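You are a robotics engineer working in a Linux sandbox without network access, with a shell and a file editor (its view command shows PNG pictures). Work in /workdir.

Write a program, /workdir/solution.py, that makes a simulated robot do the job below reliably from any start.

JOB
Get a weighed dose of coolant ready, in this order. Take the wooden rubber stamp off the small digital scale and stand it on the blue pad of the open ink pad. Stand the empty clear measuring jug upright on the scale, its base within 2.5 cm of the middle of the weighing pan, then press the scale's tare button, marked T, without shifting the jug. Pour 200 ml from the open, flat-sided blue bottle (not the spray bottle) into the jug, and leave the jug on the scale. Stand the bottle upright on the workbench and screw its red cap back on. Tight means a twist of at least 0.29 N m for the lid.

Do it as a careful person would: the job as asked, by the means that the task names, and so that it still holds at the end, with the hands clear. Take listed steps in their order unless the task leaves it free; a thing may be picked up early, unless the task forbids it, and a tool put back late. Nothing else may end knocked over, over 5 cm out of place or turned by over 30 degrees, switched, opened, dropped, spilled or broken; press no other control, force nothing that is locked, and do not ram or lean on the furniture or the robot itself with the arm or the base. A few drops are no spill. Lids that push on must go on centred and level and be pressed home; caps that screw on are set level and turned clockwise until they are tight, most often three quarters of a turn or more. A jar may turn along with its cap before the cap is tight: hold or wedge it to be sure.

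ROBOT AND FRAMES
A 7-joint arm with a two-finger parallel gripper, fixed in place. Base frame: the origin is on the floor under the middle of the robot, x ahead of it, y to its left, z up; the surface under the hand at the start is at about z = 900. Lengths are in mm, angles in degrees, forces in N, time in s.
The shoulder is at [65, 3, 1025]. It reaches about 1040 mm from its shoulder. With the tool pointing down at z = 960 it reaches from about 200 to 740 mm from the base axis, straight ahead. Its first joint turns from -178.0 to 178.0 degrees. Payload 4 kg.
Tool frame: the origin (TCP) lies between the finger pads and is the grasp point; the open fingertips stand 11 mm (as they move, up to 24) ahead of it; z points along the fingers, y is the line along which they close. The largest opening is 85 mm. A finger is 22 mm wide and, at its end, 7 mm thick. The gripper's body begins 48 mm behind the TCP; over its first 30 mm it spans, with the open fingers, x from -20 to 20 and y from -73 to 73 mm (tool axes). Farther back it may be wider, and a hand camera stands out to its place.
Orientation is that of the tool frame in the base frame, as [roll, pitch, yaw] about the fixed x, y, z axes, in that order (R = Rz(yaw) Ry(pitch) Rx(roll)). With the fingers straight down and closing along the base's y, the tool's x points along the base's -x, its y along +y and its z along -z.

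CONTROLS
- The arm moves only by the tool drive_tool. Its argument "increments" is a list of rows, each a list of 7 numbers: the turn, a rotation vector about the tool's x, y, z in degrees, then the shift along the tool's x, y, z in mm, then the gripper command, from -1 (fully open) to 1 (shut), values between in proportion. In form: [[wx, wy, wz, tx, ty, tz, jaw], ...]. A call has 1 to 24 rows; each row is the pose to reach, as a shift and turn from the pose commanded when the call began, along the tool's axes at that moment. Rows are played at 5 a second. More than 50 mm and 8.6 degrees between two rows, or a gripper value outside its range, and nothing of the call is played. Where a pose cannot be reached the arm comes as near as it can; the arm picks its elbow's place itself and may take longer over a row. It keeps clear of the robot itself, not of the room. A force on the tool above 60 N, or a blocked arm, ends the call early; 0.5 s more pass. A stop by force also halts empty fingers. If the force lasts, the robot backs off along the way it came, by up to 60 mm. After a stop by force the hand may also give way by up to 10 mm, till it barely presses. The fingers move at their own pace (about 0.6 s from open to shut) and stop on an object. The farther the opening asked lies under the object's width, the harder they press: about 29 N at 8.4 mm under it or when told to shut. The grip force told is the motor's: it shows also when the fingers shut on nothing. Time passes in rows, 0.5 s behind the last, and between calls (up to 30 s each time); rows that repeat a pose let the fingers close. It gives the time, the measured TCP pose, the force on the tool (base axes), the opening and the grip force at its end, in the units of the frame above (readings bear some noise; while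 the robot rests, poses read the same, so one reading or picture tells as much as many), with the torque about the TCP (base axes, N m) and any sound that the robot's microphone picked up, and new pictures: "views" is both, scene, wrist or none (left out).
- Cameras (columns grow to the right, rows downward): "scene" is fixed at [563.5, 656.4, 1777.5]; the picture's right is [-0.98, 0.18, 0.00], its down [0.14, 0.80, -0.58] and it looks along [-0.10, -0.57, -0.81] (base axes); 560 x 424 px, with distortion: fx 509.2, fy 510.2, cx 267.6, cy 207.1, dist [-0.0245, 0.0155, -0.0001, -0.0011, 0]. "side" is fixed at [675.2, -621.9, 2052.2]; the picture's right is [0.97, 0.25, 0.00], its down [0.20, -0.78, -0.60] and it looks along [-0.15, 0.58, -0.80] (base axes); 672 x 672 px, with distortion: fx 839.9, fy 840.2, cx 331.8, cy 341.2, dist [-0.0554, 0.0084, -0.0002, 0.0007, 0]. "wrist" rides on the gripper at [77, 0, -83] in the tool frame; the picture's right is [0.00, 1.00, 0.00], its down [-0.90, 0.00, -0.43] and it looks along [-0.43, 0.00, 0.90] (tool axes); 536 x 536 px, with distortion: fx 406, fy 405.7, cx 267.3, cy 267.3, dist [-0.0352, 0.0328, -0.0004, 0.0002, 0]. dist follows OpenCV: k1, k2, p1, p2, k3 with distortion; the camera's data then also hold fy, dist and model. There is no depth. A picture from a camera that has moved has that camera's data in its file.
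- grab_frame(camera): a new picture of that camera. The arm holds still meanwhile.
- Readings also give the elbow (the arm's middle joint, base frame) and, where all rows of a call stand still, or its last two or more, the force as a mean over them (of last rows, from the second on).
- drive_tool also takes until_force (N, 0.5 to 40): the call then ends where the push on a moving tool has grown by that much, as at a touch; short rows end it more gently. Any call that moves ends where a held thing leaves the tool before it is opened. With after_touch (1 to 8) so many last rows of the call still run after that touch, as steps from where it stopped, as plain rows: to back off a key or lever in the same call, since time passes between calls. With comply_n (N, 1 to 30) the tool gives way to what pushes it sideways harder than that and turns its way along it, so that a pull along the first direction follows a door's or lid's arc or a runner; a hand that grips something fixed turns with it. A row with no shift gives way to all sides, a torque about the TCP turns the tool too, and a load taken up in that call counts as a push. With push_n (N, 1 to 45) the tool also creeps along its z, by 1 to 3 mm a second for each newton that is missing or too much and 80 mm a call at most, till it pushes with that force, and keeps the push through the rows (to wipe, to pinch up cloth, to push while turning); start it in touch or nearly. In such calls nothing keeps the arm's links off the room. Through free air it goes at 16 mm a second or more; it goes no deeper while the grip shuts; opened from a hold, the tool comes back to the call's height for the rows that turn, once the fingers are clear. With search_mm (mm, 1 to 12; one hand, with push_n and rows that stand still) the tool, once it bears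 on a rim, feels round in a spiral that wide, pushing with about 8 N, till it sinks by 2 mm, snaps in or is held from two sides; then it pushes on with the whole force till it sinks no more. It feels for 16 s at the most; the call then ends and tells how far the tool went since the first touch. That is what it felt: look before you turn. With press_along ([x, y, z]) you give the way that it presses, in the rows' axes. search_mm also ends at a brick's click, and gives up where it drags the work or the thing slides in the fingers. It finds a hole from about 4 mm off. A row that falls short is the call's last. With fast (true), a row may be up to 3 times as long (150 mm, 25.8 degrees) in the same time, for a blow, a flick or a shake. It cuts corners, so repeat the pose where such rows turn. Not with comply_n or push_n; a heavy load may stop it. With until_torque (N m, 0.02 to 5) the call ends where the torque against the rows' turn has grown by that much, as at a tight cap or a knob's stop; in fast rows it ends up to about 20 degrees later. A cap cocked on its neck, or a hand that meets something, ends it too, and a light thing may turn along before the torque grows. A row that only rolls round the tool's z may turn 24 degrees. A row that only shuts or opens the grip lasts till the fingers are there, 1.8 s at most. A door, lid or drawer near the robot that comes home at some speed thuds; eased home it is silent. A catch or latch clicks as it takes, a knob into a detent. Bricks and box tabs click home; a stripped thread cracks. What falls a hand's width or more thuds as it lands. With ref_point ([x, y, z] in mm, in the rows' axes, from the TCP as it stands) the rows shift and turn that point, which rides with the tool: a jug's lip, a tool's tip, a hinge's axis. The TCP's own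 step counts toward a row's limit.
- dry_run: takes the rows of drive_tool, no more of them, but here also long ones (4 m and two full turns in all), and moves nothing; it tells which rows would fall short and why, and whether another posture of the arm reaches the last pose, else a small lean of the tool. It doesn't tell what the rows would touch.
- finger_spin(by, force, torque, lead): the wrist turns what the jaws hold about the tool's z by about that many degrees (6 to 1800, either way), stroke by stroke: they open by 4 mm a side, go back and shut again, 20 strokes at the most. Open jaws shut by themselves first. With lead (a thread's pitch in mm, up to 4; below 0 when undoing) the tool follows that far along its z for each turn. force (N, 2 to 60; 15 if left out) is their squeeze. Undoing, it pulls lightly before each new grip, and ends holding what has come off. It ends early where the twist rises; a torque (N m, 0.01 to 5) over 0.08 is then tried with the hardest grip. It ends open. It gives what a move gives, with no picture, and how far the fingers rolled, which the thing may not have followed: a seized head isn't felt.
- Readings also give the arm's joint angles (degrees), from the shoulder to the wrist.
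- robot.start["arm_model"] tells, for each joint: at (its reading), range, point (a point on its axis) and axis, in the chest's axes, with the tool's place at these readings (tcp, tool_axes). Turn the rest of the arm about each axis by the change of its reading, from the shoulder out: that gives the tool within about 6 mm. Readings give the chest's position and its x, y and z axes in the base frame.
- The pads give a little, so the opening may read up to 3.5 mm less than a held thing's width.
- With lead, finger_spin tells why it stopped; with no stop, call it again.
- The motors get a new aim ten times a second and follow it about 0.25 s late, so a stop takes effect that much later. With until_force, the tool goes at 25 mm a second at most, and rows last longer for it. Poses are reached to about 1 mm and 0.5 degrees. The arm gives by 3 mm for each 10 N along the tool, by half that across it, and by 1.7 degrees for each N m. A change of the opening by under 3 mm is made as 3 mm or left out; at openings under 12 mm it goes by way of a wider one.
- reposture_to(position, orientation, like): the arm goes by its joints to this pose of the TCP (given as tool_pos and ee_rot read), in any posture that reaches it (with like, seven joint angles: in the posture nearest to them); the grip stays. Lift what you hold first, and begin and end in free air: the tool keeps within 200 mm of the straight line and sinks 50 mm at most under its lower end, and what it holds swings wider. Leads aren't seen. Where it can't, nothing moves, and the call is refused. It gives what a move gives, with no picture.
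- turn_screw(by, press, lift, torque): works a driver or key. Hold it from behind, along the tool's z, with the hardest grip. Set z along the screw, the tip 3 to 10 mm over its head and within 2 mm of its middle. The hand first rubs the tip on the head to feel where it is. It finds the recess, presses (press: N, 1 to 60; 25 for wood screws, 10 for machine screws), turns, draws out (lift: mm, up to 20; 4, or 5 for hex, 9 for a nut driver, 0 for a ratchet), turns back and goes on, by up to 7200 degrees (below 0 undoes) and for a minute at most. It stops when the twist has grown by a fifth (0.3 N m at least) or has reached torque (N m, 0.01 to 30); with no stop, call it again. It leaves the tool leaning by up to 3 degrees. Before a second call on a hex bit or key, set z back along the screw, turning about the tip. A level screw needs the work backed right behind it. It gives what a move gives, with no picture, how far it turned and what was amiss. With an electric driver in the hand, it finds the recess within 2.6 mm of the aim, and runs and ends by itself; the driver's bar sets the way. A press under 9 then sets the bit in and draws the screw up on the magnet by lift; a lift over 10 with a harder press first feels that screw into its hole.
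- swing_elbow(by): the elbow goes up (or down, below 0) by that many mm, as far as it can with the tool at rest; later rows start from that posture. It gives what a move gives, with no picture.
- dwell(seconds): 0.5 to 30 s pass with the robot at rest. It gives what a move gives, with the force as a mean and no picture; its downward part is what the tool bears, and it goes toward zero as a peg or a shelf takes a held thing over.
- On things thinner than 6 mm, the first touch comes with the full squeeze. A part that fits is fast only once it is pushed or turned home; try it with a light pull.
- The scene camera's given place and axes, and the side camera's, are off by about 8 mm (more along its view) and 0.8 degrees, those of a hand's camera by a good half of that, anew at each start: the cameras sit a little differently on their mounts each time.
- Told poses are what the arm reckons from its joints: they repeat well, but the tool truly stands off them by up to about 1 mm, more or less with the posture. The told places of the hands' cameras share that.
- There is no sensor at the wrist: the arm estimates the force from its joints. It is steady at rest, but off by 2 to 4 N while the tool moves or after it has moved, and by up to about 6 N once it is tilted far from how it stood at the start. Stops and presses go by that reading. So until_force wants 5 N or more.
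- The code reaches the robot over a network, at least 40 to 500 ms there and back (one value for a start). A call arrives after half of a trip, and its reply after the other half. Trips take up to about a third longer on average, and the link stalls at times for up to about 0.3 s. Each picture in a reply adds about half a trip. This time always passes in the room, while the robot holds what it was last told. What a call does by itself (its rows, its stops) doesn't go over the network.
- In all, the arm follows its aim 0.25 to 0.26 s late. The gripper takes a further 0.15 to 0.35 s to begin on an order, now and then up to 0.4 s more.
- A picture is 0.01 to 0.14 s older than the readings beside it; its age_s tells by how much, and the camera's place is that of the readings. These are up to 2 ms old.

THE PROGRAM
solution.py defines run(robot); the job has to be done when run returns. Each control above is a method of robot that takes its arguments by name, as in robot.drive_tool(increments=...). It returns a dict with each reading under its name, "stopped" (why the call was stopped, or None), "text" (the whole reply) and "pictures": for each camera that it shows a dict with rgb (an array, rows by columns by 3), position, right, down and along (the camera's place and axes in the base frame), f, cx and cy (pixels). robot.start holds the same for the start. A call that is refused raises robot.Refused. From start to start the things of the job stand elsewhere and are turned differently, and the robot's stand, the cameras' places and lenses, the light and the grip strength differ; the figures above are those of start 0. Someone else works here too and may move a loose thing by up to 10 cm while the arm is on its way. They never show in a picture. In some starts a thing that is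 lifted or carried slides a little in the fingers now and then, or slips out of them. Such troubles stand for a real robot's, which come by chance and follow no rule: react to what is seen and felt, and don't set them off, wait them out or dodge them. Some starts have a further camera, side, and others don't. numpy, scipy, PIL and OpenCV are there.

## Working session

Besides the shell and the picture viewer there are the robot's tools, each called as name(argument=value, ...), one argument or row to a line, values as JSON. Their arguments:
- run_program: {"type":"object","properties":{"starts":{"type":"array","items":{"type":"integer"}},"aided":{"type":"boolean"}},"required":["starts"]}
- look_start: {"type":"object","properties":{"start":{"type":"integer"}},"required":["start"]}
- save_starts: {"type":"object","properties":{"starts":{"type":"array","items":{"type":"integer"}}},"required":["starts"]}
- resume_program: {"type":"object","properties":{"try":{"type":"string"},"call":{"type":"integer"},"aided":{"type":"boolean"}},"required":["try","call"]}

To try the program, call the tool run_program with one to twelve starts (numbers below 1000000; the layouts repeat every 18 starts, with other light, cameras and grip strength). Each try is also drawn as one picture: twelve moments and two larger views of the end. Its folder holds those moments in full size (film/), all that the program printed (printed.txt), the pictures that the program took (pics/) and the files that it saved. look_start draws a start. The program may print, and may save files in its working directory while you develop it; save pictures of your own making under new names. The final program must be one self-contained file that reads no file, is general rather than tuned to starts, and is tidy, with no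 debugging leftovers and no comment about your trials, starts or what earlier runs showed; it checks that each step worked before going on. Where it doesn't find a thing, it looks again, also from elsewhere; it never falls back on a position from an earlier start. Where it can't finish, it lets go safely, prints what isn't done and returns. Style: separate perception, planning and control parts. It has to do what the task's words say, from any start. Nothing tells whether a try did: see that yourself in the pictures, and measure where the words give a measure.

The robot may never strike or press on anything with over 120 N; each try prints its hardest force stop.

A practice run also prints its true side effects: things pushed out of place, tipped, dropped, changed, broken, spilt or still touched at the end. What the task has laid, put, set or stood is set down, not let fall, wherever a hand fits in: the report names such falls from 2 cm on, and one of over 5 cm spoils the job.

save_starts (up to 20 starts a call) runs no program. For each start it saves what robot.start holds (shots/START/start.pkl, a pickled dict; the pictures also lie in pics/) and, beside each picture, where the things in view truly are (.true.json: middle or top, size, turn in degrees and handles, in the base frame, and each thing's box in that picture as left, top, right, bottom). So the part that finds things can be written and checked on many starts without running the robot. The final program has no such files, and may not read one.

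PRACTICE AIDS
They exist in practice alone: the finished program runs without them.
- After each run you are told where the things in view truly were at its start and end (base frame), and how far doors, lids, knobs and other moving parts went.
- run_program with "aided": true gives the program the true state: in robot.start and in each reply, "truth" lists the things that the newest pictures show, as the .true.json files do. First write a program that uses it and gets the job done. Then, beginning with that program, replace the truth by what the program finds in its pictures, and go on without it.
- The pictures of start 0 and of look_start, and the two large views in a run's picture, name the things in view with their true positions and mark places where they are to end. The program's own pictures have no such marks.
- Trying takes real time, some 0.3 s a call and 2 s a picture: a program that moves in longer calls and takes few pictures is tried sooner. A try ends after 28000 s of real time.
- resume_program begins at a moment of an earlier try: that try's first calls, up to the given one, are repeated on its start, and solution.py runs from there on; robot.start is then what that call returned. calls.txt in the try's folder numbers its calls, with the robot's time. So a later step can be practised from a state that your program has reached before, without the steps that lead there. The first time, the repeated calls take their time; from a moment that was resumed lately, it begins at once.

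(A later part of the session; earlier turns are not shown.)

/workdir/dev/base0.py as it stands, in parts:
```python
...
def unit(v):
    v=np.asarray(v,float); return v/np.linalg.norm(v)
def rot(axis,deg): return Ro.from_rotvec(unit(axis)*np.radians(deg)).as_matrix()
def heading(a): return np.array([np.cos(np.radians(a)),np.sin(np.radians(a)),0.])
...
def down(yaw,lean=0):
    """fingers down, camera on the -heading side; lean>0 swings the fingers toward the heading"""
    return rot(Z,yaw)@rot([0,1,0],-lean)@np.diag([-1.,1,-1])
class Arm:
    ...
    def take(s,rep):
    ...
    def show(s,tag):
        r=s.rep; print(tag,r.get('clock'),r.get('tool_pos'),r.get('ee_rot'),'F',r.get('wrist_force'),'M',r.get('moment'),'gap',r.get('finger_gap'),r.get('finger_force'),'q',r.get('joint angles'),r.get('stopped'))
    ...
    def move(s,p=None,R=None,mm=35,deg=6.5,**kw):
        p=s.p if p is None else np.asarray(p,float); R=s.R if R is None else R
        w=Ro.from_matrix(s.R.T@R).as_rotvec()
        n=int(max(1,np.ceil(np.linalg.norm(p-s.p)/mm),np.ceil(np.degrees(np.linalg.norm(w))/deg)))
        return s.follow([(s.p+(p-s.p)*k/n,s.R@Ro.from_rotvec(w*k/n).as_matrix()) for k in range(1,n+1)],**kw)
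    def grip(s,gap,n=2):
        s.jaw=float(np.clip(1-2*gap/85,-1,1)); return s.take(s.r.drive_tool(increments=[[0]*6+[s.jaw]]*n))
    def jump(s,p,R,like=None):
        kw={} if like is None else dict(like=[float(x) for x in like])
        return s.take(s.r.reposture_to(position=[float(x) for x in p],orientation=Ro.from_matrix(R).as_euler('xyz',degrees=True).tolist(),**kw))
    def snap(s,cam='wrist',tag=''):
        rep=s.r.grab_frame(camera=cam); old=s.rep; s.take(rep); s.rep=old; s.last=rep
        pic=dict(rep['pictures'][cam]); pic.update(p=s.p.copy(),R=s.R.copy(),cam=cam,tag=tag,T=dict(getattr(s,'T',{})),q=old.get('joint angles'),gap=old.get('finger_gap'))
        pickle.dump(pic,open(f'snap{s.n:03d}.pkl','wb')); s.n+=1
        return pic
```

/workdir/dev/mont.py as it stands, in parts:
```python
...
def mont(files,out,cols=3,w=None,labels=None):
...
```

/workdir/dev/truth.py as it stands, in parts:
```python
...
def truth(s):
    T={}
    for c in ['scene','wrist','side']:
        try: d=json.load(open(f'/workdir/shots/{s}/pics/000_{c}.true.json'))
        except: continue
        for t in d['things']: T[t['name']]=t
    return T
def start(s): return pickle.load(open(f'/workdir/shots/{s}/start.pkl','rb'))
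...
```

View /workdir/tmp/a.png

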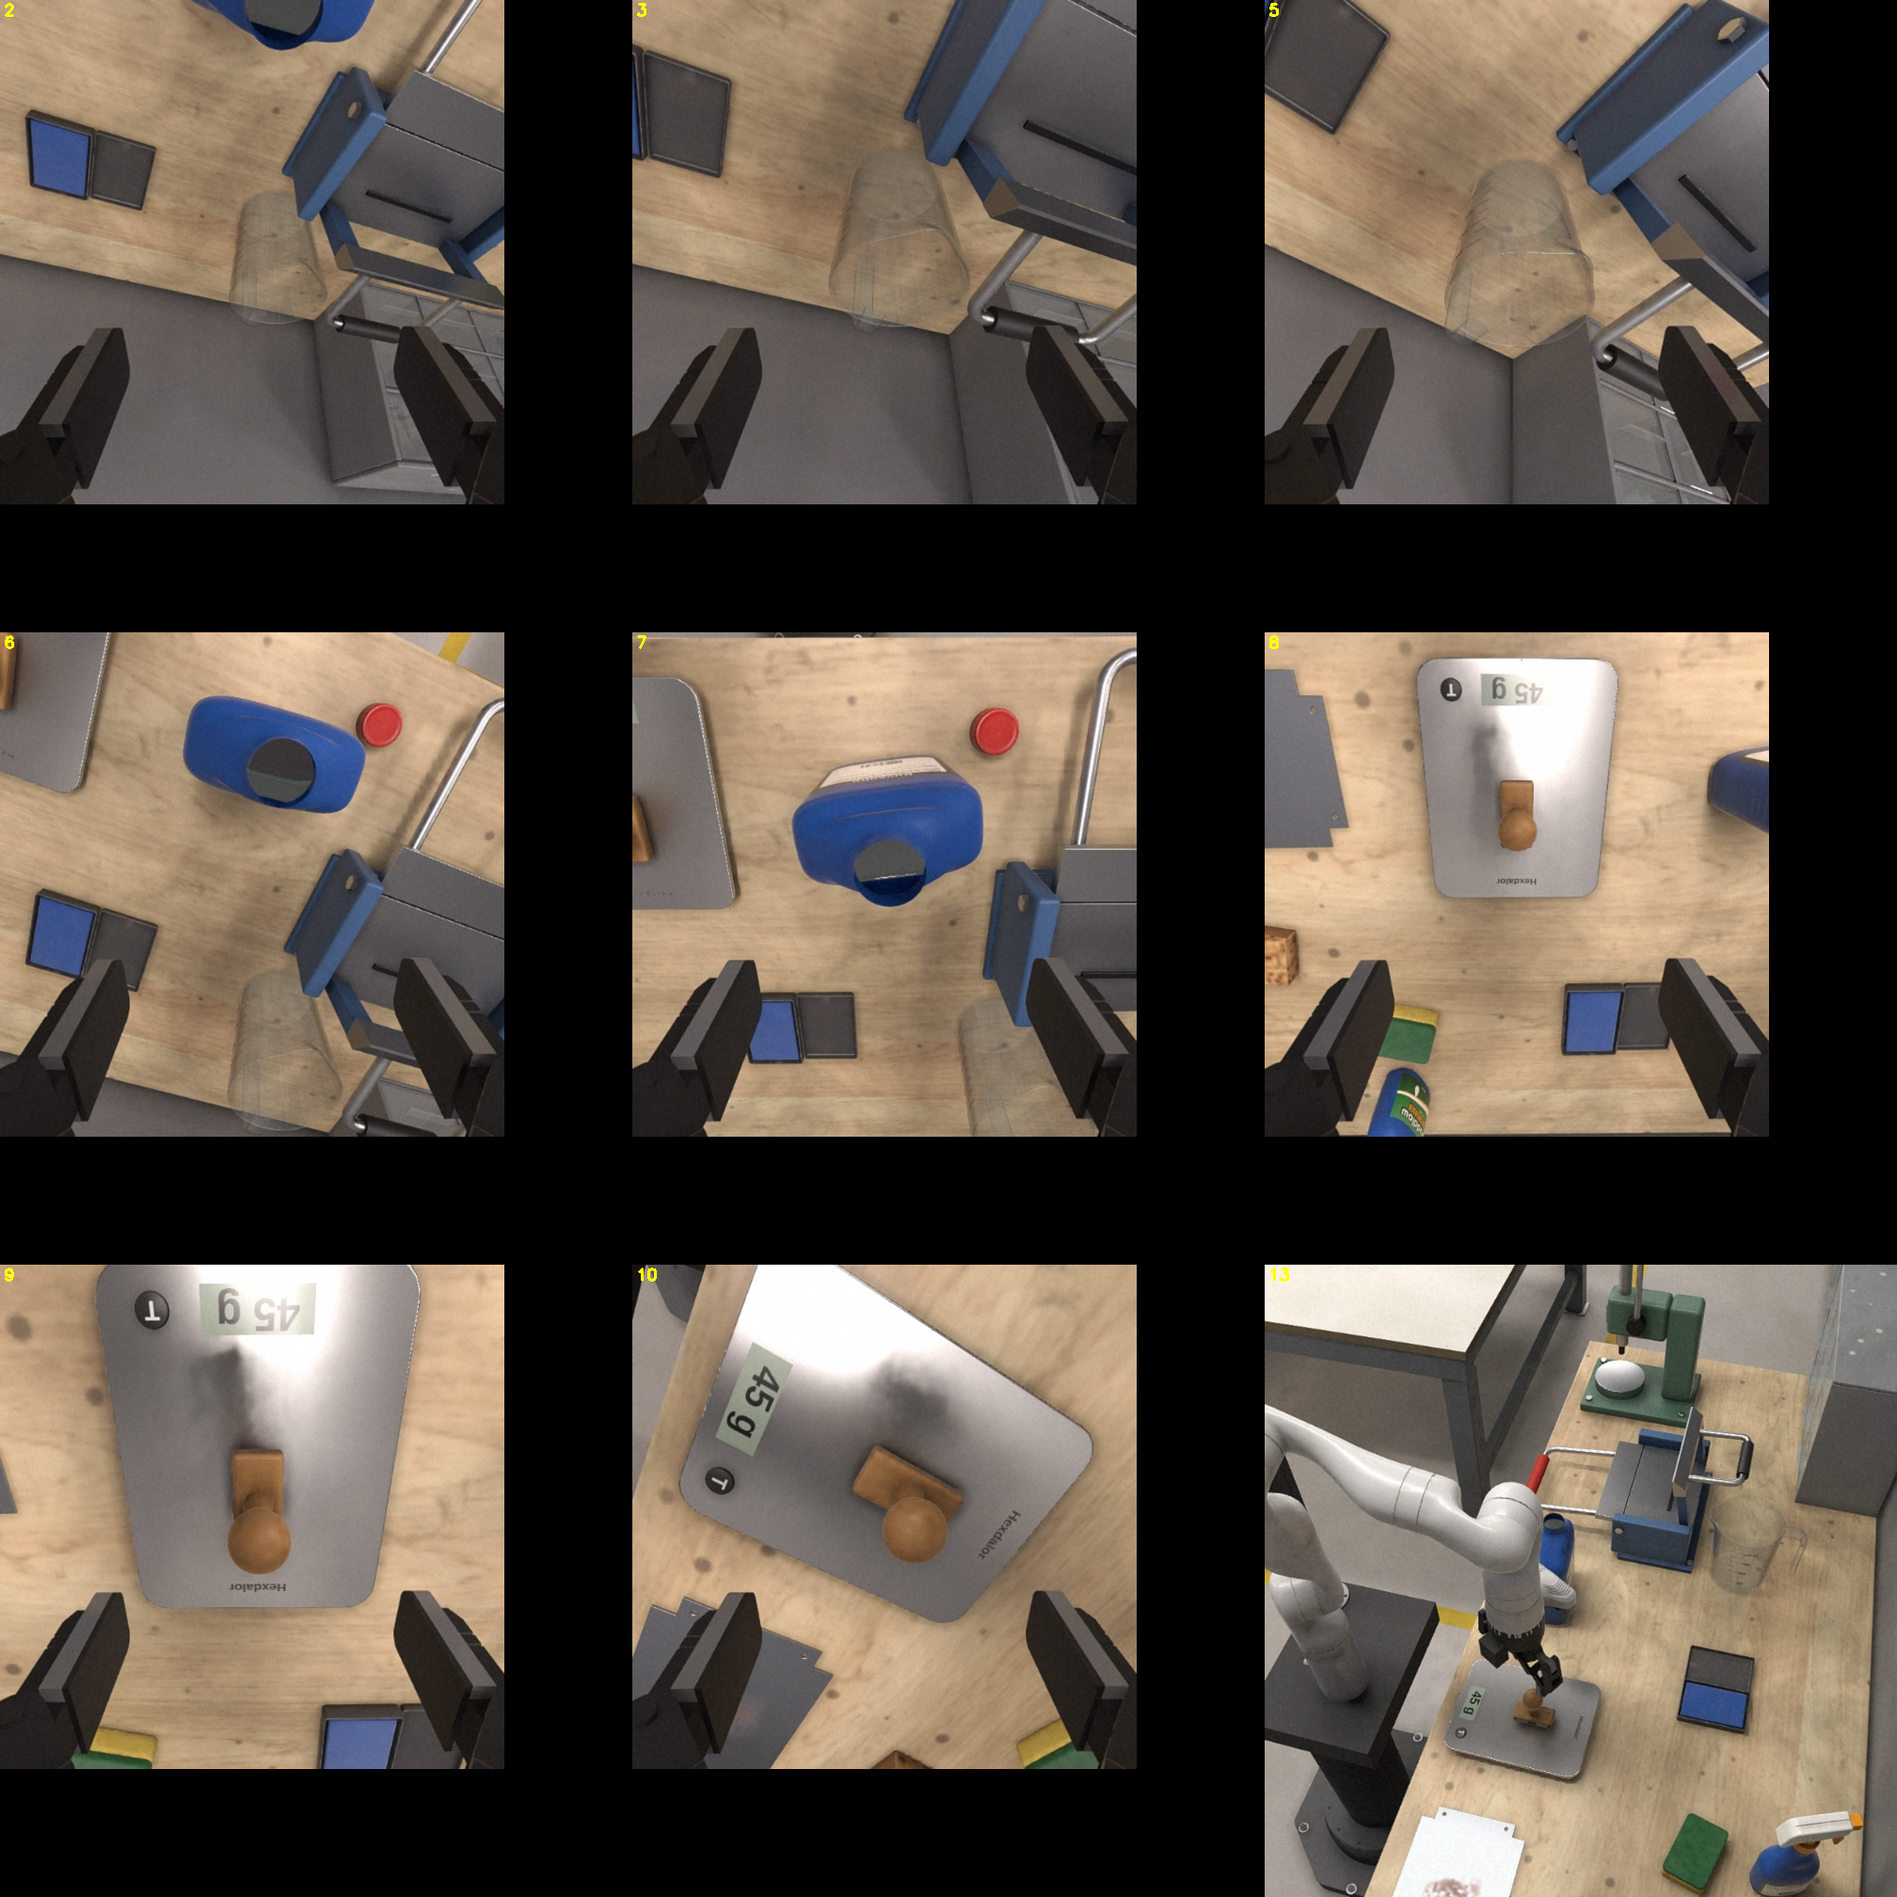

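```bash
cd /workdir; cat > dev/kin0.py <<'E'
SH=np.array([60.,0,1024.8]);LU,LF,LT=420.76,314.34,309.5
LO=np.array([-175,-126,-175,2,-175,-117,-175.]);HI=np.array([175,126,175,145,175,117,175.])
def zyz(M,s):
    b=np.arccos(np.clip(M[2,2],-1,1))*s
    return np.arctan2(s*M[1,2],s*M[0,2]),b,np.arctan2(s*M[2,1],-s*M[2,0])
def ik(p,R,psi=0,s2=1,s6=1):
    w=p-R[:,2]*LT-SH; d=np.linalg.norm(w); u=w/d
    c=(d*d-LU**2-LF**2)/(2*LU*LF)
    if abs(c)>1: return None
    q4=np.arccos(c); al=np.arccos((d*d+LU**2-LF**2)/(2*d*LU))
    up=unit(Z-u*u[2]); n=rot(u,psi)@up
    e=u*np.cos(al)+n*np.sin(al); y=np.cross(n,u)
    M=np.c_[np.cross(y,e),y,e]; q1,q2,q3=zyz(M,s2)
    W=(M@rot([0,1,0],np.degrees(q4))).T@R@np.diag([-1,-1,1.]); q5,q6,q7=zyz(W,s6)
    return np.degrees([q1,q2,-q3,q4,-q5,q6,-q7])
def best(p,R,near=None):
    out=[]
    for psi in range(-90,91,10):
        for s6 in(1,-1):
            q=ik(np.asarray(p,float),R,psi,1,s6)
            if q is not None:
                m=np.minimum(q-LO,HI-q).min()
                out.append((min(m,25)-abs(psi)*.1,q))
    return max(out,key=lambda x:x[0])[1]
E
cat > dev/e2.py <<'E'
def run(robot):
    a=Arm(robot)
    C=robot.start['pictures']['side']['position']
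    p=np.array([480,-150,1500.])
    v=unit(C-p); z=unit(np.cross(Z,v)); z*=np.sign(z[0]); p=p+z*100
    for roll in (0,90,180):
        y=rot(z,roll)@v; R=np.c_[np.cross(y,z),y,z]; q=best(p,R); print(q)
        try:
            a.jump(p,R,q); print(a.rep['text']) if roll==0 else a.show('j'); a.snap('side')
        except robot.Refused as e: print('refused',e)
        if roll==90: a.grip(0); a.snap('side'); a.snap(); a.grip(85)
    for p,R in [((300,-200,1300),down(150,90)),((330,250,1300),down(200,100))]:
        p=np.array(p,float);q=best(p,R); print(q)
        try: a.jump(p,R,q); a.show('j'); a.snap(); 
        except robot.Refused as e: print('refused',e)
E
cat dev/base0.py dev/kin0.py dev/e2.py > solution.py
```

```text
(no output)
```

run_program(
  starts=[0],
  aided=true,
)

```text
start 0: the program ran to its end; ended at 4 s after 9 calls; force stops 0; side effects: none; picture: runs/003_start0/film.png
truly, at the start (base frame, mm): rubber stamp middle [464.0, -70.0, 957.0], turned 0.0 degrees; ink top [736.0, 27.0, 914.0], turned 1.0 degrees; measuring jug middle [752.0, 316.0, 972.0], turned 0.0 degrees; bench scale pan top [464.0, -70.0, 918.0], turned -90.0 degrees; bench scale tare button middle [360.0, -125.0, 919.0], slid to -0.0 (shut 0.0, open 2.0); coolant bottle middle [432.0, 174.0, 1011.0], turned 97.0 degrees; workbench top top [646.0, -20.0, 900.0], turned -90.0 degrees; bench scale middle [446.0, -70.0, 909.0], turned -90.0 degrees; lid middle [380.0, 270.0, 911.0], turned 0.0 degrees
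truly, at the end (base frame, mm): rubber stamp middle [464.0, -70.0, 957.0], turned 0.0 degrees; ink top [736.0, 27.0, 914.0], turned 1.0 degrees; measuring jug middle [752.0, 316.0, 972.0], turned 0.0 degrees; bench scale pan top [464.0, -70.0, 918.0], turned -90.0 degrees; bench scale tare button middle [360.0, -125.0, 919.0], slid to -0.0 (shut 0.0, open 2.0); coolant bottle middle [432.0, 174.0, 1011.0], turned 97.0 degrees; workbench top top [646.0, -20.0, 900.0], turned -90.0 degrees; bench scale middle [446.0, -70.0, 909.0], turned -90.0 degrees; lid middle [380.0, 270.0, 911.0], turned 0.0 degrees
truly, parts that move: bench scale tare button slides from 0 (shut) to 2 (open) mm: -0 at the start, -0 to -0 on the way, -0 at the end
[-45.46   1.8   -0.    78.18 -85.97  68.29 126.45]
refused it found no way there; nothing moved
[-45.46   1.8   -0.    78.18 -85.97  68.29  36.45]
refused it found no way there; nothing moved
[-45.46   1.8   -0.    78.18 -85.97  68.29 -53.55]
refused it found no way there; nothing moved
[-13.77  67.5   98.42  45.98  39.93 140.95 125.21]
refused it found no way there; nothing moved
[  15.48   72.2   -95.34   38.06  -42.33  135.66 -127.55]
refused it found no way there; nothing moved
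```

```bash
cd /workdir; cat >> dev/kin0.py <<'E'
PT=np.array([[60,0,-128.4],[60,-5.38,0],[60,-11.78,210.38],[60,-5.4,420.76],[60,1.0,629.2],[60,1.2,735.1],[60,1.35,902.6]])+[0,0,1024.8]
AX=np.array([[0,0,1],[0,1,0],[0,0,-1],[0,1,0],[0,0,-1],[0,1,0],[0,0,-1.]])
def fk(q):
    R=np.eye(3);t=np.zeros(3)
    for i in range(7):
        Ri=rot(AX[i],q[i]); t=t+R@(PT[i]-Ri@PT[i]);R=R@Ri
    return R@np.array([60,1.38,1044.6+1024.8])+t,R@np.diag([-1,-1,1.])
def dev(q0,q1):
    P=np.array([fk(q0+(q1-q0)*t)[0] for t in np.linspace(0,1,30)])
    d=P[-1]-P[0]; t=np.clip((P-P[0])@d/max(d@d,1e-9),0,1)
    return np.linalg.norm(P-P[0]-t[:,None]*d,axis=1).max(), min(P[0,2],P[-1,2])-P[:,2].min()
E
cat > dev/e2.py <<'E'
def run(robot):
    a=Arm(robot)
    def goq(q):
        q=np.array(q,float); q0=np.array(a.rep['joint angles']); p,R=fk(q); t=time.time()
        try:
            a.jump(p,R,q); print('ok',np.round(dev(q0,q)),q,np.array(a.rep['joint angles'])-q,a.p-p,a.rep['clock'],round(time.time()-t,1)); return True
        except robot.Refused as e: print('refused',np.round(dev(q0,q)),q,e,round(time.time()-t,1))
    C=robot.start['pictures']['side']['position']
    p=np.array([480,-150,1500.])
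    v=unit(C-p); z=unit(np.cross(Z,v)); z*=np.sign(z[0]); p=p+z*100
    goq([111,-10,70,60,15,100,140]); print(a.rep['text'])
    goq([60,0,50,60,0,100,140])
    goq([0,10,0,60,0,90,140])
    goq([0,10,0,60,0,90,-140])
    goq([40,10,40,60,0,90,-140])
    goq([-40,10,0,60,0,90,0])
    for roll in (0,90,180):
        y=rot(z,roll)@v; R=np.c_[np.cross(y,z),y,z]; q=best(p,R); print(q,fk(q)[0]-p)
        if goq(q):
            a.snap('side')
            if roll==90: a.grip(0); a.snap('side'); a.snap(); a.grip(85)
    goq([-60,20,0,50,0,60,0])
    goq([60,20,0,50,0,60,0])
E
cat dev/base0.py dev/kin0.py dev/e2.py > solution.py
```

```text
(no output)
```

run_program(
  starts=[0],
  aided=true,
)

```text
start 0: the program ran to its end; ended at 67 s after 18 calls; force stops 0; side effects: none; picture: runs/004_start0/film.png
truly, at the start (base frame, mm): rubber stamp middle [464.0, -70.0, 957.0], turned 0.0 degrees; ink top [736.0, 27.0, 914.0], turned 1.0 degrees; measuring jug middle [752.0, 316.0, 972.0], turned 0.0 degrees; bench scale pan top [464.0, -70.0, 918.0], turned -90.0 degrees; bench scale tare button middle [360.0, -125.0, 919.0], slid to -0.0 (shut 0.0, open 2.0); coolant bottle middle [432.0, 174.0, 1011.0], turned 97.0 degrees; workbench top top [646.0, -20.0, 900.0], turned -90.0 degrees; bench scale middle [446.0, -70.0, 909.0], turned -90.0 degrees; lid middle [380.0, 270.0, 911.0], turned 0.0 degrees
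truly, at the end (base frame, mm): rubber stamp middle [464.0, -70.0, 957.0], turned 0.0 degrees; ink top [736.0, 27.0, 914.0], turned 1.0 degrees; measuring jug middle [752.0, 316.0, 972.0], turned 0.0 degrees; bench scale pan top [464.0, -70.0, 918.0], turned -90.0 degrees; bench scale tare button middle [360.0, -125.0, 919.0], slid to -0.0 (shut 0.0, open 2.0); coolant bottle middle [432.0, 174.0, 1011.0], turned 97.0 degrees; workbench top top [646.0, -20.0, 900.0], turned -90.0 degrees; press lever middle [451.0, 715.0, 1243.0], turned to -0.0 degrees (shut 0.0, open 80.0); press ram middle [416.0, 760.0, 1127.0], slid to 0.0 (shut 0.0, open 69.0); marking die middle [416.0, 760.0, 1020.0], slid to -0.0 (shut 0.0, open 12.0); folder clamp middle [637.0, 420.0, 1064.0], turned to 80.0 degrees (shut 0.0, open 80.0); folder bending handle middle [427.0, 420.0, 962.0], turned to -0.0 degrees (shut 0.0, open 100.0)
truly, parts that move: bench scale tare button slides from 0 (shut) to 2 (open) mm: -0 at the start, -0 to -0 on the way, -0 at the end; folder clamp turns from 0 (shut) to 80 (open) degrees: 80 at the start, 80 to 80 on the way, 80 at the end; deburring machine switch turns from 0 (shut) to 90 (open) degrees: 0 at the start, 0 to 0 on the way, 0 at the end; press lever turns from 0 (shut) to 80 (open) degrees: -0 at the start, -0 to -0 on the way, -0 at the end; press ram slides from 0 (shut) to 69 (open) mm: 0 at the start, 0 to 0 on the way, 0 at the end; marking die slides from 0 (shut) to 12 (open) mm: -0 at the start, -0 to -0 on the way, -0 at the end; folder bending handle turns from 0 (shut) to 100 (open) degrees: -0 at the start, -0 to -0 on the way, -0 at the end
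ok [2. 0.] [111. -10.  70.  60.  15. 100. 140.] [-1.6  0.8  0.   0.  -1.2 -0.2  0.9] [-0.08  0.6  -0.02] 1.6 1.5
clock: 1.6
tool_pos: [414.3, 150.9, 1327.7]
ee_rot: [167.3, 19.6, 171.5]
wrist_force: [-2.7, -1.0, -2.0]
moment: [0.28, -0.34, -0.15]
finger_gap: 85.2
finger_force: 0.0
joint angles: [109.4, -9.2, 70.0, 60.0, 13.8, 99.8, 140.9]
elbow: [89.0, -54.8, 1441.1]
chest position: [0.1, 0.1, 1024.8]
chest axes: [[1.0, 0.0, 0.0], [0.0, 1.0, 0.0], [0.0, 0.0, 1.0]]
ok [8. 0.] [ 60.   0.  50.  60.   0. 100. 140.] [ 6.4 -0.2  6.4  0.2  0.  -0.1  0.2] [ 0.05 -0.27 -0.39] 4.6 2.9
ok [11.  0.] [  0.  10.   0.  60.   0.  90. 140.] [ 1.6 -0.1  2.1  0.1 -0.4  0.   0.6] [-0.08 -0.13  0.06] 8.1 3.7
ok [0. 0.] [   0.   10.    0.   60.    0.   90. -140.] [ 2.9 -0.1  4.1  0.  -1.1  0.1  1. ] [-0.12 -0.43  0.15] 22.9 14.3
ok [4. 0.] [  40.   10.   40.   60.    0.   90. -140.] [-1.4 -0.4 -2.5  0.3  1.1 -0.4 -0.6] [ 0.02  0.1  -0.03] 25.4 3.1
ok [37.  0.] [-40.  10.   0.  60.   0.  90.   0.] [ 2.5 -0.2  3.7  0.3 -1.3 -0.2  0.6] [-0.32 -0.28 -0.34] 33.2 6.9
[-45.46   1.8   -0.    78.18 -85.97  68.29 126.45] [0.68 0.78 0.32]
ok [80.  0.] [-45.46   1.8   -0.    78.18 -85.97  68.29 126.45] [-5.44 -0.   -5.7   0.02  0.17 -0.49  0.15] [-0.29  0.1   0.18] 40.4 7.1
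[-45.46   1.8   -0.    78.18 -85.97  68.29  36.45] [0.68 0.78 0.36]
ok [0. 0.] [-45.46   1.8   -0.    78.18 -85.97  68.29  36.45] [-3.74  0.2  -3.9  -0.18  0.27 -0.09  0.05] [ 0.11 -0.51 -0.56] 45.9 5.1
[-45.46   1.8   -0.    78.18 -85.97  68.29 -53.55] [0.7  0.74 0.37]
ok [0. 0.] [-45.46   1.8   -0.    78.18 -85.97  68.29 -53.55] [-2.14 -0.   -2.2   0.22 -0.13 -0.29  0.25] [ 0.1  -0.67 -0.27] 55.4 5.4
ok [88.  6.] [-60.  20.   0.  50.   0.  60.   0.] [ 1.8 -0.1  3.2  0.3 -1.8 -0.1  0.6] [ 0.01 -0.13 -0.35] 60.7 4.9
ok [338.   0.] [60. 20.  0. 50.  0. 60.  0.] [-0.2  0.1 -0.9 -0.2  1.2  0.2 -0.8] [-0.1   0.55  0.55] 67.2 7.6
```

```bash
cd /workdir; cat runs/004*/printed.txt
```

```text
ok [2. 0.] [111. -10.  70.  60.  15. 100. 140.] [-1.6  0.8  0.   0.  -1.2 -0.2  0.9] [-0.08  0.6  -0.02] 1.6 1.5
clock: 1.6
tool_pos: [414.3, 150.9, 1327.7]
ee_rot: [167.3, 19.6, 171.5]
wrist_force: [-2.7, -1.0, -2.0]
moment: [0.28, -0.34, -0.15]
finger_gap: 85.2
finger_force: 0.0
joint angles: [109.4, -9.2, 70.0, 60.0, 13.8, 99.8, 140.9]
elbow: [89.0, -54.8, 1441.1]
chest position: [0.1, 0.1, 1024.8]
chest axes: [[1.0, 0.0, 0.0], [0.0, 1.0, 0.0], [0.0, 0.0, 1.0]]
ok [8. 0.] [ 60.   0.  50.  60.   0. 100. 140.] [ 6.4 -0.2  6.4  0.2  0.  -0.1  0.2] [ 0.05 -0.27 -0.39] 4.6 2.9
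ok [11.  0.] [  0.  10.   0.  60.   0.  90. 140.] [ 1.6 -0.1  2.1  0.1 -0.4  0.   0.6] [-0.08 -0.13  0.06] 8.1 3.7
ok [0. 0.] [   0.   10.    0.   60.    0.   90. -140.] [ 2.9 -0.1  4.1  0.  -1.1  0.1  1. ] [-0.12 -0.43  0.15] 22.9 14.3
ok [4. 0.] [  40.   10.   40.   60.    0.   90. -140.] [-1.4 -0.4 -2.5  0.3  1.1 -0.4 -0.6] [ 0.02  0.1  -0.03] 25.4 3.1
ok [37.  0.] [-40.  10.   0.  60.   0.  90.   0.] [ 2.5 -0.2  3.7  0.3 -1.3 -0.2  0.6] [-0.32 -0.28 -0.34] 33.2 6.9
[-45.46   1.8   -0.    78.18 -85.97  68.29 126.45] [0.68 0.78 0.32]
ok [80.  0.] [-45.46   1.8   -0.    78.18 -85.97  68.29 126.45] [-5.44 -0.   -5.7   0.02  0.17 -0.49  0.15] [-0.29  0.1   0.18] 40.4 7.1
[-45.46   1.8   -0.    78.18 -85.97  68.29  36.45] [0.68 0.78 0.36]
ok [0. 0.] [-45.46   1.8   -0.    78.18 -85.97  68.29  36.45] [-3.74  0.2  -3.9  -0.18  0.27 -0.09  0.05] [ 0.11 -0.51 -0.56] 45.9 5.1
[-45.46   1.8   -0.    78.18 -85.97  68.29 -53.55] [0.7  0.74 0.37]
ok [0. 0.] [-45.46   1.8   -0.    78.18 -85.97  68.29 -53.55] [-2.14 -0.   -2.2   0.22 -0.13 -0.29  0.25] [ 0.1  -0.67 -0.27] 55.4 5.4
ok [88.  6.] [-60.  20.   0.  50.   0.  60.   0.] [ 1.8 -0.1  3.2  0.3 -1.8 -0.1  0.6] [ 0.01 -0.13 -0.35] 60.7 4.9
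ok [338.   0.] [60. 20.  0. 50.  0. 60.  0.] [-0.2  0.1 -0.9 -0.2  1.2  0.2 -0.8] [-0.1   0.55  0.55] 67.2 7.6
```

```bash
cd /workdir; cat > dev/cam0.py <<'E'
import numpy as np,cv2,pickle,glob
def load(run): return [pickle.load(open(f,'rb')) for f in sorted(glob.glob(f'/workdir/runs/{run}*/snap*.pkl'))]
def proj(c,P):
    P=np.asarray(P,float); M=np.array([c['right'],c['down'],c['along']]); X=(P-c['position'])@M.T
    x=X[...,0]/X[...,2];y=X[...,1]/X[...,2];k1,k2,p1,p2,k3=c['dist'];r=x*x+y*y;g=1+k1*r+k2*r*r
    return np.stack([c['f']*(x*g+2*p1*x*y+p2*(r+2*x*x))+c['cx'],c['fy']*(y*g+p1*(r+2*y*y)+2*p2*x*y)+c['cy']],-1)
def plane(c,o,u,v,ur,vr,s,grid=None):
    U,V=np.meshgrid(np.arange(ur[0],ur[1],1/s),np.arange(vr[0],vr[1],1/s))
    px=proj(c,np.asarray(o)+U[...,None]*np.asarray(u)+V[...,None]*np.asarray(v)).astype(np.float32)
    im=cv2.remap(np.ascontiguousarray(c['rgb'][:,:,::-1]),px[...,0],px[...,1],cv2.INTER_CUBIC)
    if grid:
        ov=im.copy()
        for a in range(int(np.ceil(ur[0]/grid))*grid,int(ur[1]),grid):
            x=int((a-ur[0])*s);cv2.line(ov,(x,0),(x,9999),(0,255,0),1);cv2.putText(im,str(a),(x+1,10),0,.35,(0,255,255),1);cv2.putText(ov,str(a),(x+1,10),0,.35,(0,255,255),1)
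        for a in range(int(np.ceil(vr[0]/grid))*grid,int(vr[1]),grid):
            x=int((a-vr[0])*s);cv2.line(ov,(0,x),(9999,x),(0,255,0),1);cv2.putText(im,str(a),(1,x-2),0,.35,(0,255,255),1);cv2.putText(ov,str(a),(1,x-2),0,.35,(0,255,255),1)
        im=cv2.addWeighted(im,.7,ov,.3,0)
    return im
E
python3 - <<'E'
import sys; sys.path.insert(0,'/workdir/dev')
from cam0 import *; from mont import mont
S=load('004');ims=[]
for i,ax in((0,0),(4,0),(1,1),(2,1)):
    c=S[i]; c['rgb']=(255*(c['rgb']/255.)**.6).astype(np.uint8); ims.append(plane(c,c['p'],c['R'][:,2],c['R'][:,ax],(-380,40),(-130,130),1.7,40))
mont(ims,'/workdir/tmp/a.png',2)
E
```

```text
(no output)
```

View /workdir/tmp/a.png

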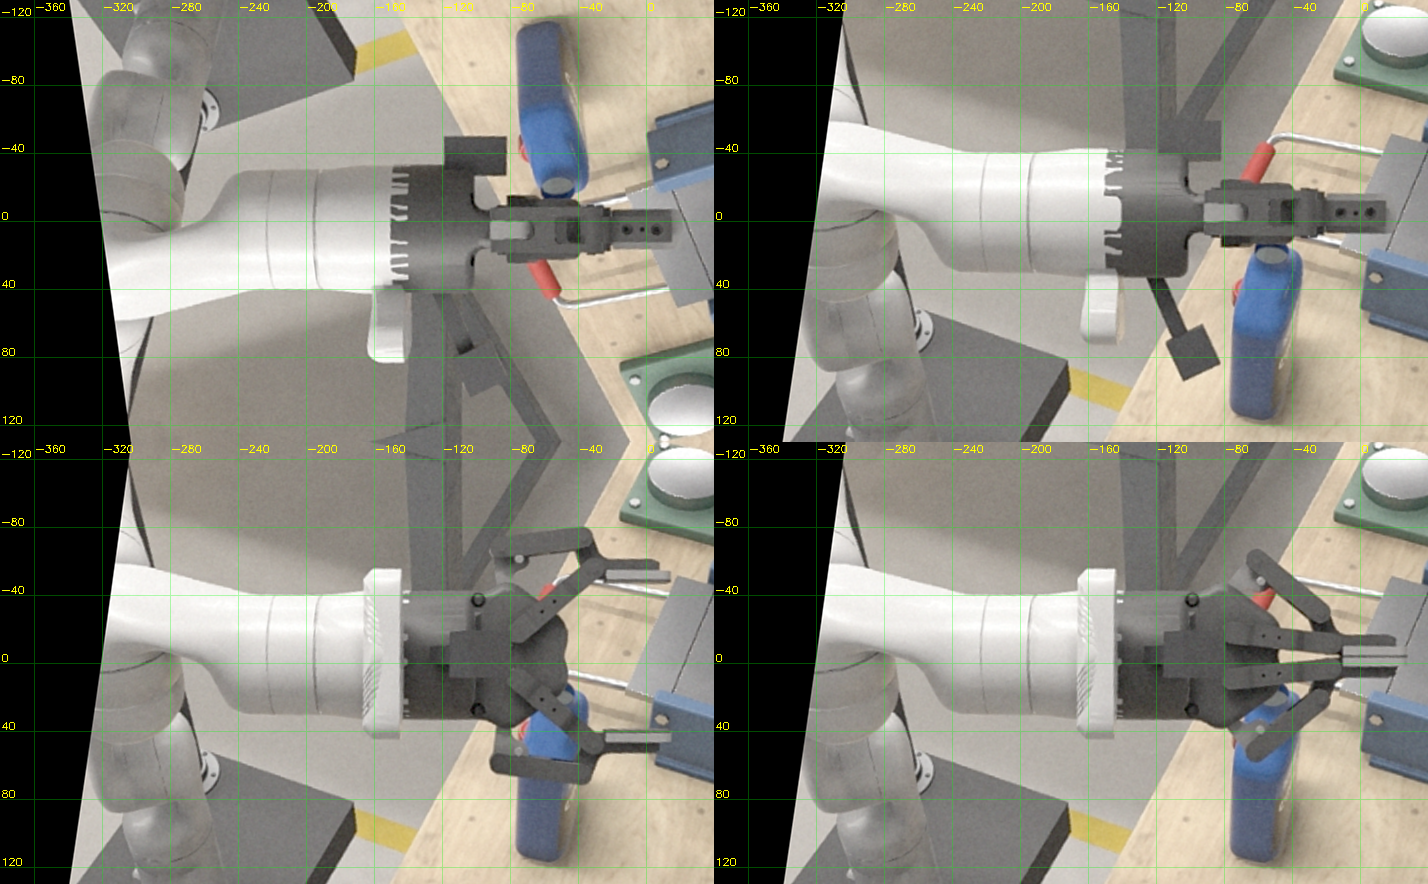

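```bash
cd /workdir; cat > dev/ovl.py <<'E'
import sys; sys.path.insert(0,'/workdir/dev')
from cam0 import *; from mont import mont; from truth import *
import itertools
def bench(T):
    p=np.array(T['bench scale pan']['top']);a=np.radians(T['bench scale pan']['yaw']+90)
    R=np.array([[np.cos(a),-np.sin(a),0],[np.sin(a),np.cos(a),0],[0,0,1]]);p[2]=900
    return lambda P:np.asarray(P,float)@R.T+p,R
def box(im,c,f,lo,hi,col,k):
    for ax in range(3):
        for b in itertools.product((0,1),repeat=2):
            a=[0,0,0];o=[i for i in range(3) if i!=ax]
            for i,bb in zip(o,b): a[i]=(lo,hi)[bb][i]
            e=list(a);a[ax]=lo[ax];e[ax]=hi[ax]
            u=(proj(c,f([a,e]))+.5)*k
            if np.abs(u).max()<5000: cv2.line(im,tuple(u[0].astype(int)),tuple(u[1].astype(int)),col,1)
if __name__=='__main__':
  B=[((30,350,0),(205,630,100)),((5,378,60),(30,602,85)),((-152,395,30),(10,585,75)),((135,375,90),(185,605,205)),((180,432,165),(260,548,195)),
   ((-125,750,0),(135,905,45)),((-80,770,0),(125,870,260)),((-30,770,200),(5,800,490)),((355,540,0),(516,950,330)),((385,-215,0),(475,-125,240))]
  ims=[]
  for s,cam in[(0,'side'),(9,'side'),(5,'scene'),(1,'side'),(13,'scene'),(6,'side')]:
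    T=truth(s);c=start(s)['pictures'][cam];f,_=bench(T);k=1.0 if cam=='side' else 1.2
    im=cv2.resize(c['rgb'][:,:,::-1],None,fx=k,fy=k)
    for lo,hi in B: box(im,c,f,lo,hi,(0,255,0),k)
    box(im,c,lambda P:P,(-120,100,850),(-80,140,1500),(0,0,255),k)
    ims.append(im[:520])
  mont(ims,'/workdir/tmp/a.png',3)
E
python3 dev/ovl.py
```

```text
(no output)
```

View /workdir/tmp/a.png

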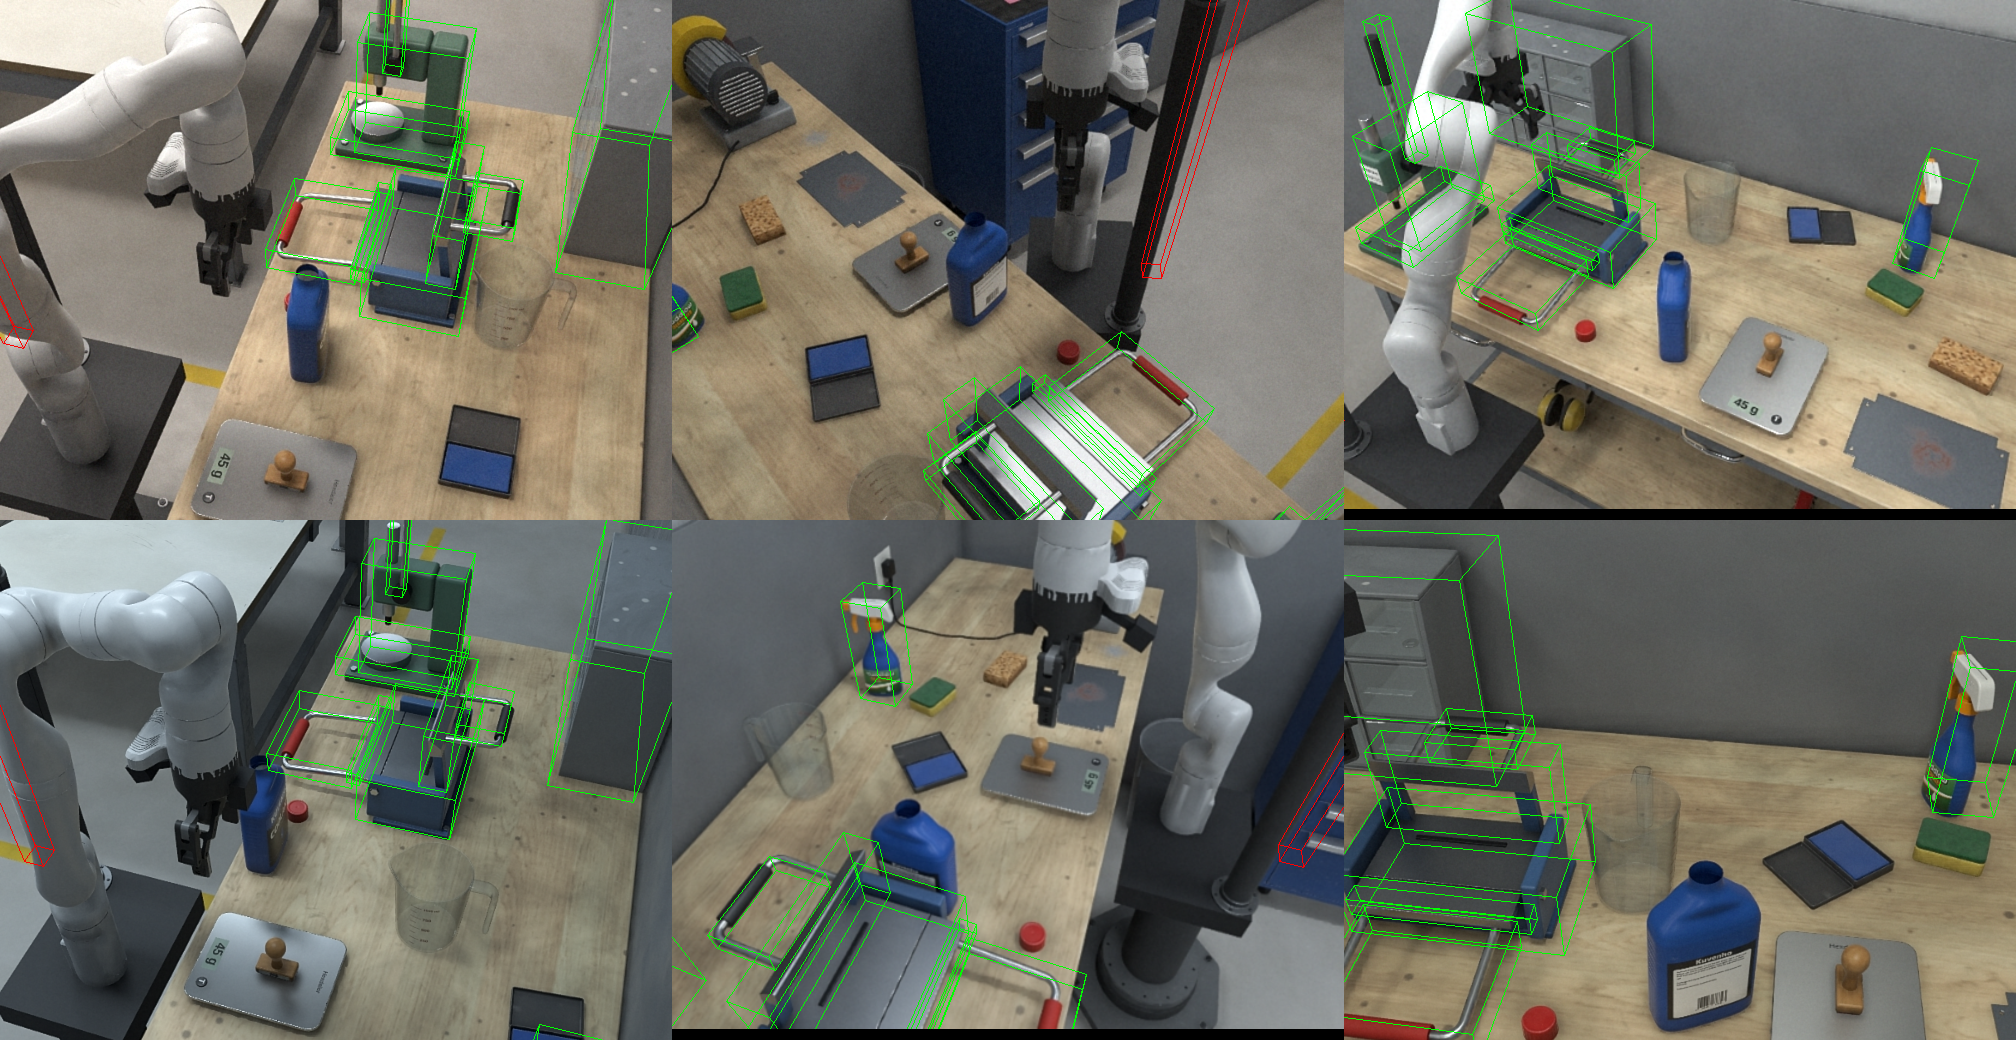

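```bash
cd /workdir; cat >> dev/cam0.py <<'E'
def ray(c,uv):
    K=np.array([[c['f'],0,c['cx']],[0,c['fy'],c['cy']],[0,0,1]])
    n=cv2.undistortPoints(np.asarray(uv,float).reshape(-1,1,2),K,np.array(c['dist'],float)).reshape(-1,2)
    d=np.c_[n,np.ones(len(n))]@np.array([c['right'],c['down'],c['along']]); return d/np.linalg.norm(d,axis=1)[:,None]
def tri(obs):
    A=np.zeros((3,3));b=np.zeros(3)
    for c,uv in obs:
        d=ray(c,uv)[0];M=np.eye(3)-np.outer(d,d);A+=M;b+=M@c['position']
    return np.linalg.solve(A,b)
E
python3 - <<'E'
import sys; sys.path.insert(0,'/workdir/dev')
from ovl import *
P=lambda s,c:start(s)['pictures'][c]
obs=[(P(0,'scene'),(501,261)),(P(9,'scene'),(140,242)),(P(9,'side'),(450,318)),(P(13,'scene'),(472,312)),(P(11,'scene'),(165,111))]
X=tri(obs);print(X,[np.round(proj(c,X)-u) for c,u in obs])
ims=[]
for s,cam in[(1,'side'),(11,'scene'),(5,'side')]:
    T=truth(s);j=T['measuring jug'];a=np.radians(j['yaw']);o=np.array(j['centre']);o[2]=900
    ims.append(plane(P(s,cam),o,[np.cos(a),np.sin(a),0],[0,0,-1],(-110,110),(-240,60),1.8,20))
for s,cam,o90 in[(6,'side',0),(9,'scene',0),(0,'side',90)]:
    T=truth(s);j=T['coolant bottle'];a=np.radians(j['yaw']+o90);o=np.array(j['centre']);o[2]=900
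    ims.append(plane(P(s,cam),o,[np.cos(a),np.sin(a),0],[0,0,-1],(-110,110),(-260,40),1.8,20))
mont(ims,'/workdir/tmp/a.png',3)
E
```

```text
[-42.0960277  183.11432148 764.12841496] [array([-9., -1.]), array([ -3., -10.]), array([-4.,  0.]), array([3., 5.]), array([-1.,  1.])]
```

View /workdir/tmp/a.png

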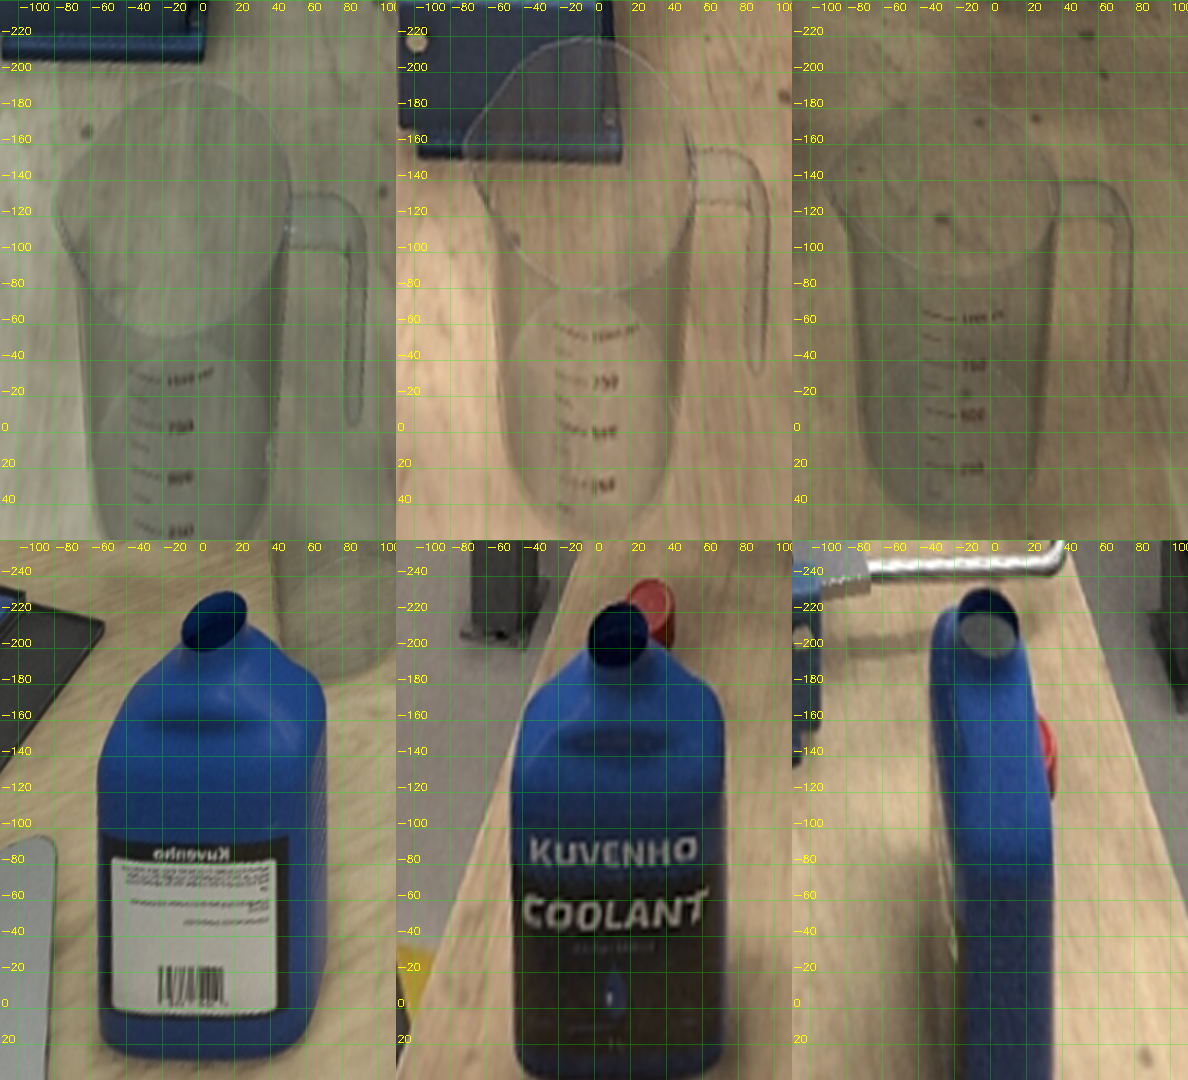

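```bash
cd /workdir; cat >> dev/kin0.py <<'E'
def hand(yaw,lean=0): return rot(Z,yaw)@rot([0,1,0],-lean)@np.diag([1.,-1,-1])
def goq(a,q,step=70):
    q=np.array(q,float); q0=np.array(a.rep['joint angles']); n=int(np.ceil(np.abs(q-q0).max()/step))
    for k in range(1,n+1):
        qq=q0+(q-q0)*k/n; p,R=fk(qq); a.jump(p,R,qq)
def go(a,p,R): goq(a,best(p,R)); a.move(p,R)
E
cat > dev/e3.py <<'E'
def run(robot):
    a=Arm(robot)
    goq(a,[20,5,20,62,0,110,70]); go(a,[464,-70,1100],hand(0,0)); a.show('over stamp'); a.snap(tag='stamp')
    a.grip(60); a.move([464,-70,982]); a.grip(0,4); a.show('grip'); a.snap(tag='held')
    a.move([464,-70,1060]); a.show('lift'); a.snap(tag='lift')
    a.move([736,27,1000],hand(0,0)); a.show('over ink')
    a.move([736,27,970],until_force=5); a.show('down'); print(a.rep['text'])
    a.grip(70,4); a.move([690,20,1080],hand(0,10)); a.snap(tag='ink')
    # jug
    c=np.array([738,316,1045.])
    go(a,[660,270,1230],hand(25,35)); a.snap(tag='jug')
    ph=-100; n=heading(ph); p=c+n*58.5-Z*10
    R=rot(np.cross(Z,n),4)@hand(ph+90,25)
    go(a,p-R[:,2]*90,R); a.show('pre'); a.snap(tag='jug'); a.grip(40)
    a.move(p,R); a.show('at'); a.snap(tag='jug at'); a.grip(0,4); a.show('grip'); a.snap(tag='jug held')
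    a.move(p+[10,-30,20]);a.show('lift'); a.move(p+[-20,-160,130]); a.show('lift'); a.snap(tag='jug lift'); a.snap('side'); print(a.T['measuring jug'])
    t=p-c+[468,-70,1063]; a.move(t+[120,0,110]); a.move(t+Z*12); a.show('over'); a.move(t-Z*8,until_force=5); a.show('down'); a.snap('side'); print(a.T['measuring jug'])
    a.grip(40,4); a.move(t+Z*120); a.grip(85); a.move([380,-90,1200],hand(0,15)); a.snap(tag='placed');print(a.T['measuring jug'])
    # tare
    b=np.array([360,-125,921.]); R=rot(heading(118),-12)@hand(28,0); a.grip(0)
    a.move(b-R[:,2]*200,R); a.move(b-R[:,2]*40,R); a.show('pre'); a.snap(tag='tare'); a.move(b-R[:,2]*16,R,until_force=6); a.show('press'); print(a.rep['text'])
    a.move(b-R[:,2]*200,R); a.grip(85); a.move([380,-90,1200],hand(0,15)); a.snap(tag='tared')
    # neck
    m=np.array([432,174,1123.]); a.move(m+[0,-20,90],hand(97,10)); a.snap(tag='neck'); a.move(m+[0,0,50],hand(97,0)); a.snap(tag='neck'); a.grip(55)
    a.move(m+Z*0,until_force=6); a.show('at neck'); a.take(robot.dwell(seconds=1)); a.show('dwell'); a.grip(0,4); a.show('grip'); a.snap(tag='neck held')
    a.move(a.p+Z*15); a.take(robot.dwell(seconds=1)); a.show('lifted'); a.snap('side'); print(a.T['coolant bottle'])
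    a.take(robot.dwell(seconds=5)); a.show('lifted'); a.snap('side'); print(a.T['coolant bottle'])
    a.move(a.p-Z*15); a.show('down'); a.grip(85,4); a.move(m+Z*100)
E
cat dev/base0.py dev/kin0.py dev/e3.py > solution.py
```

```text
(no output)
```

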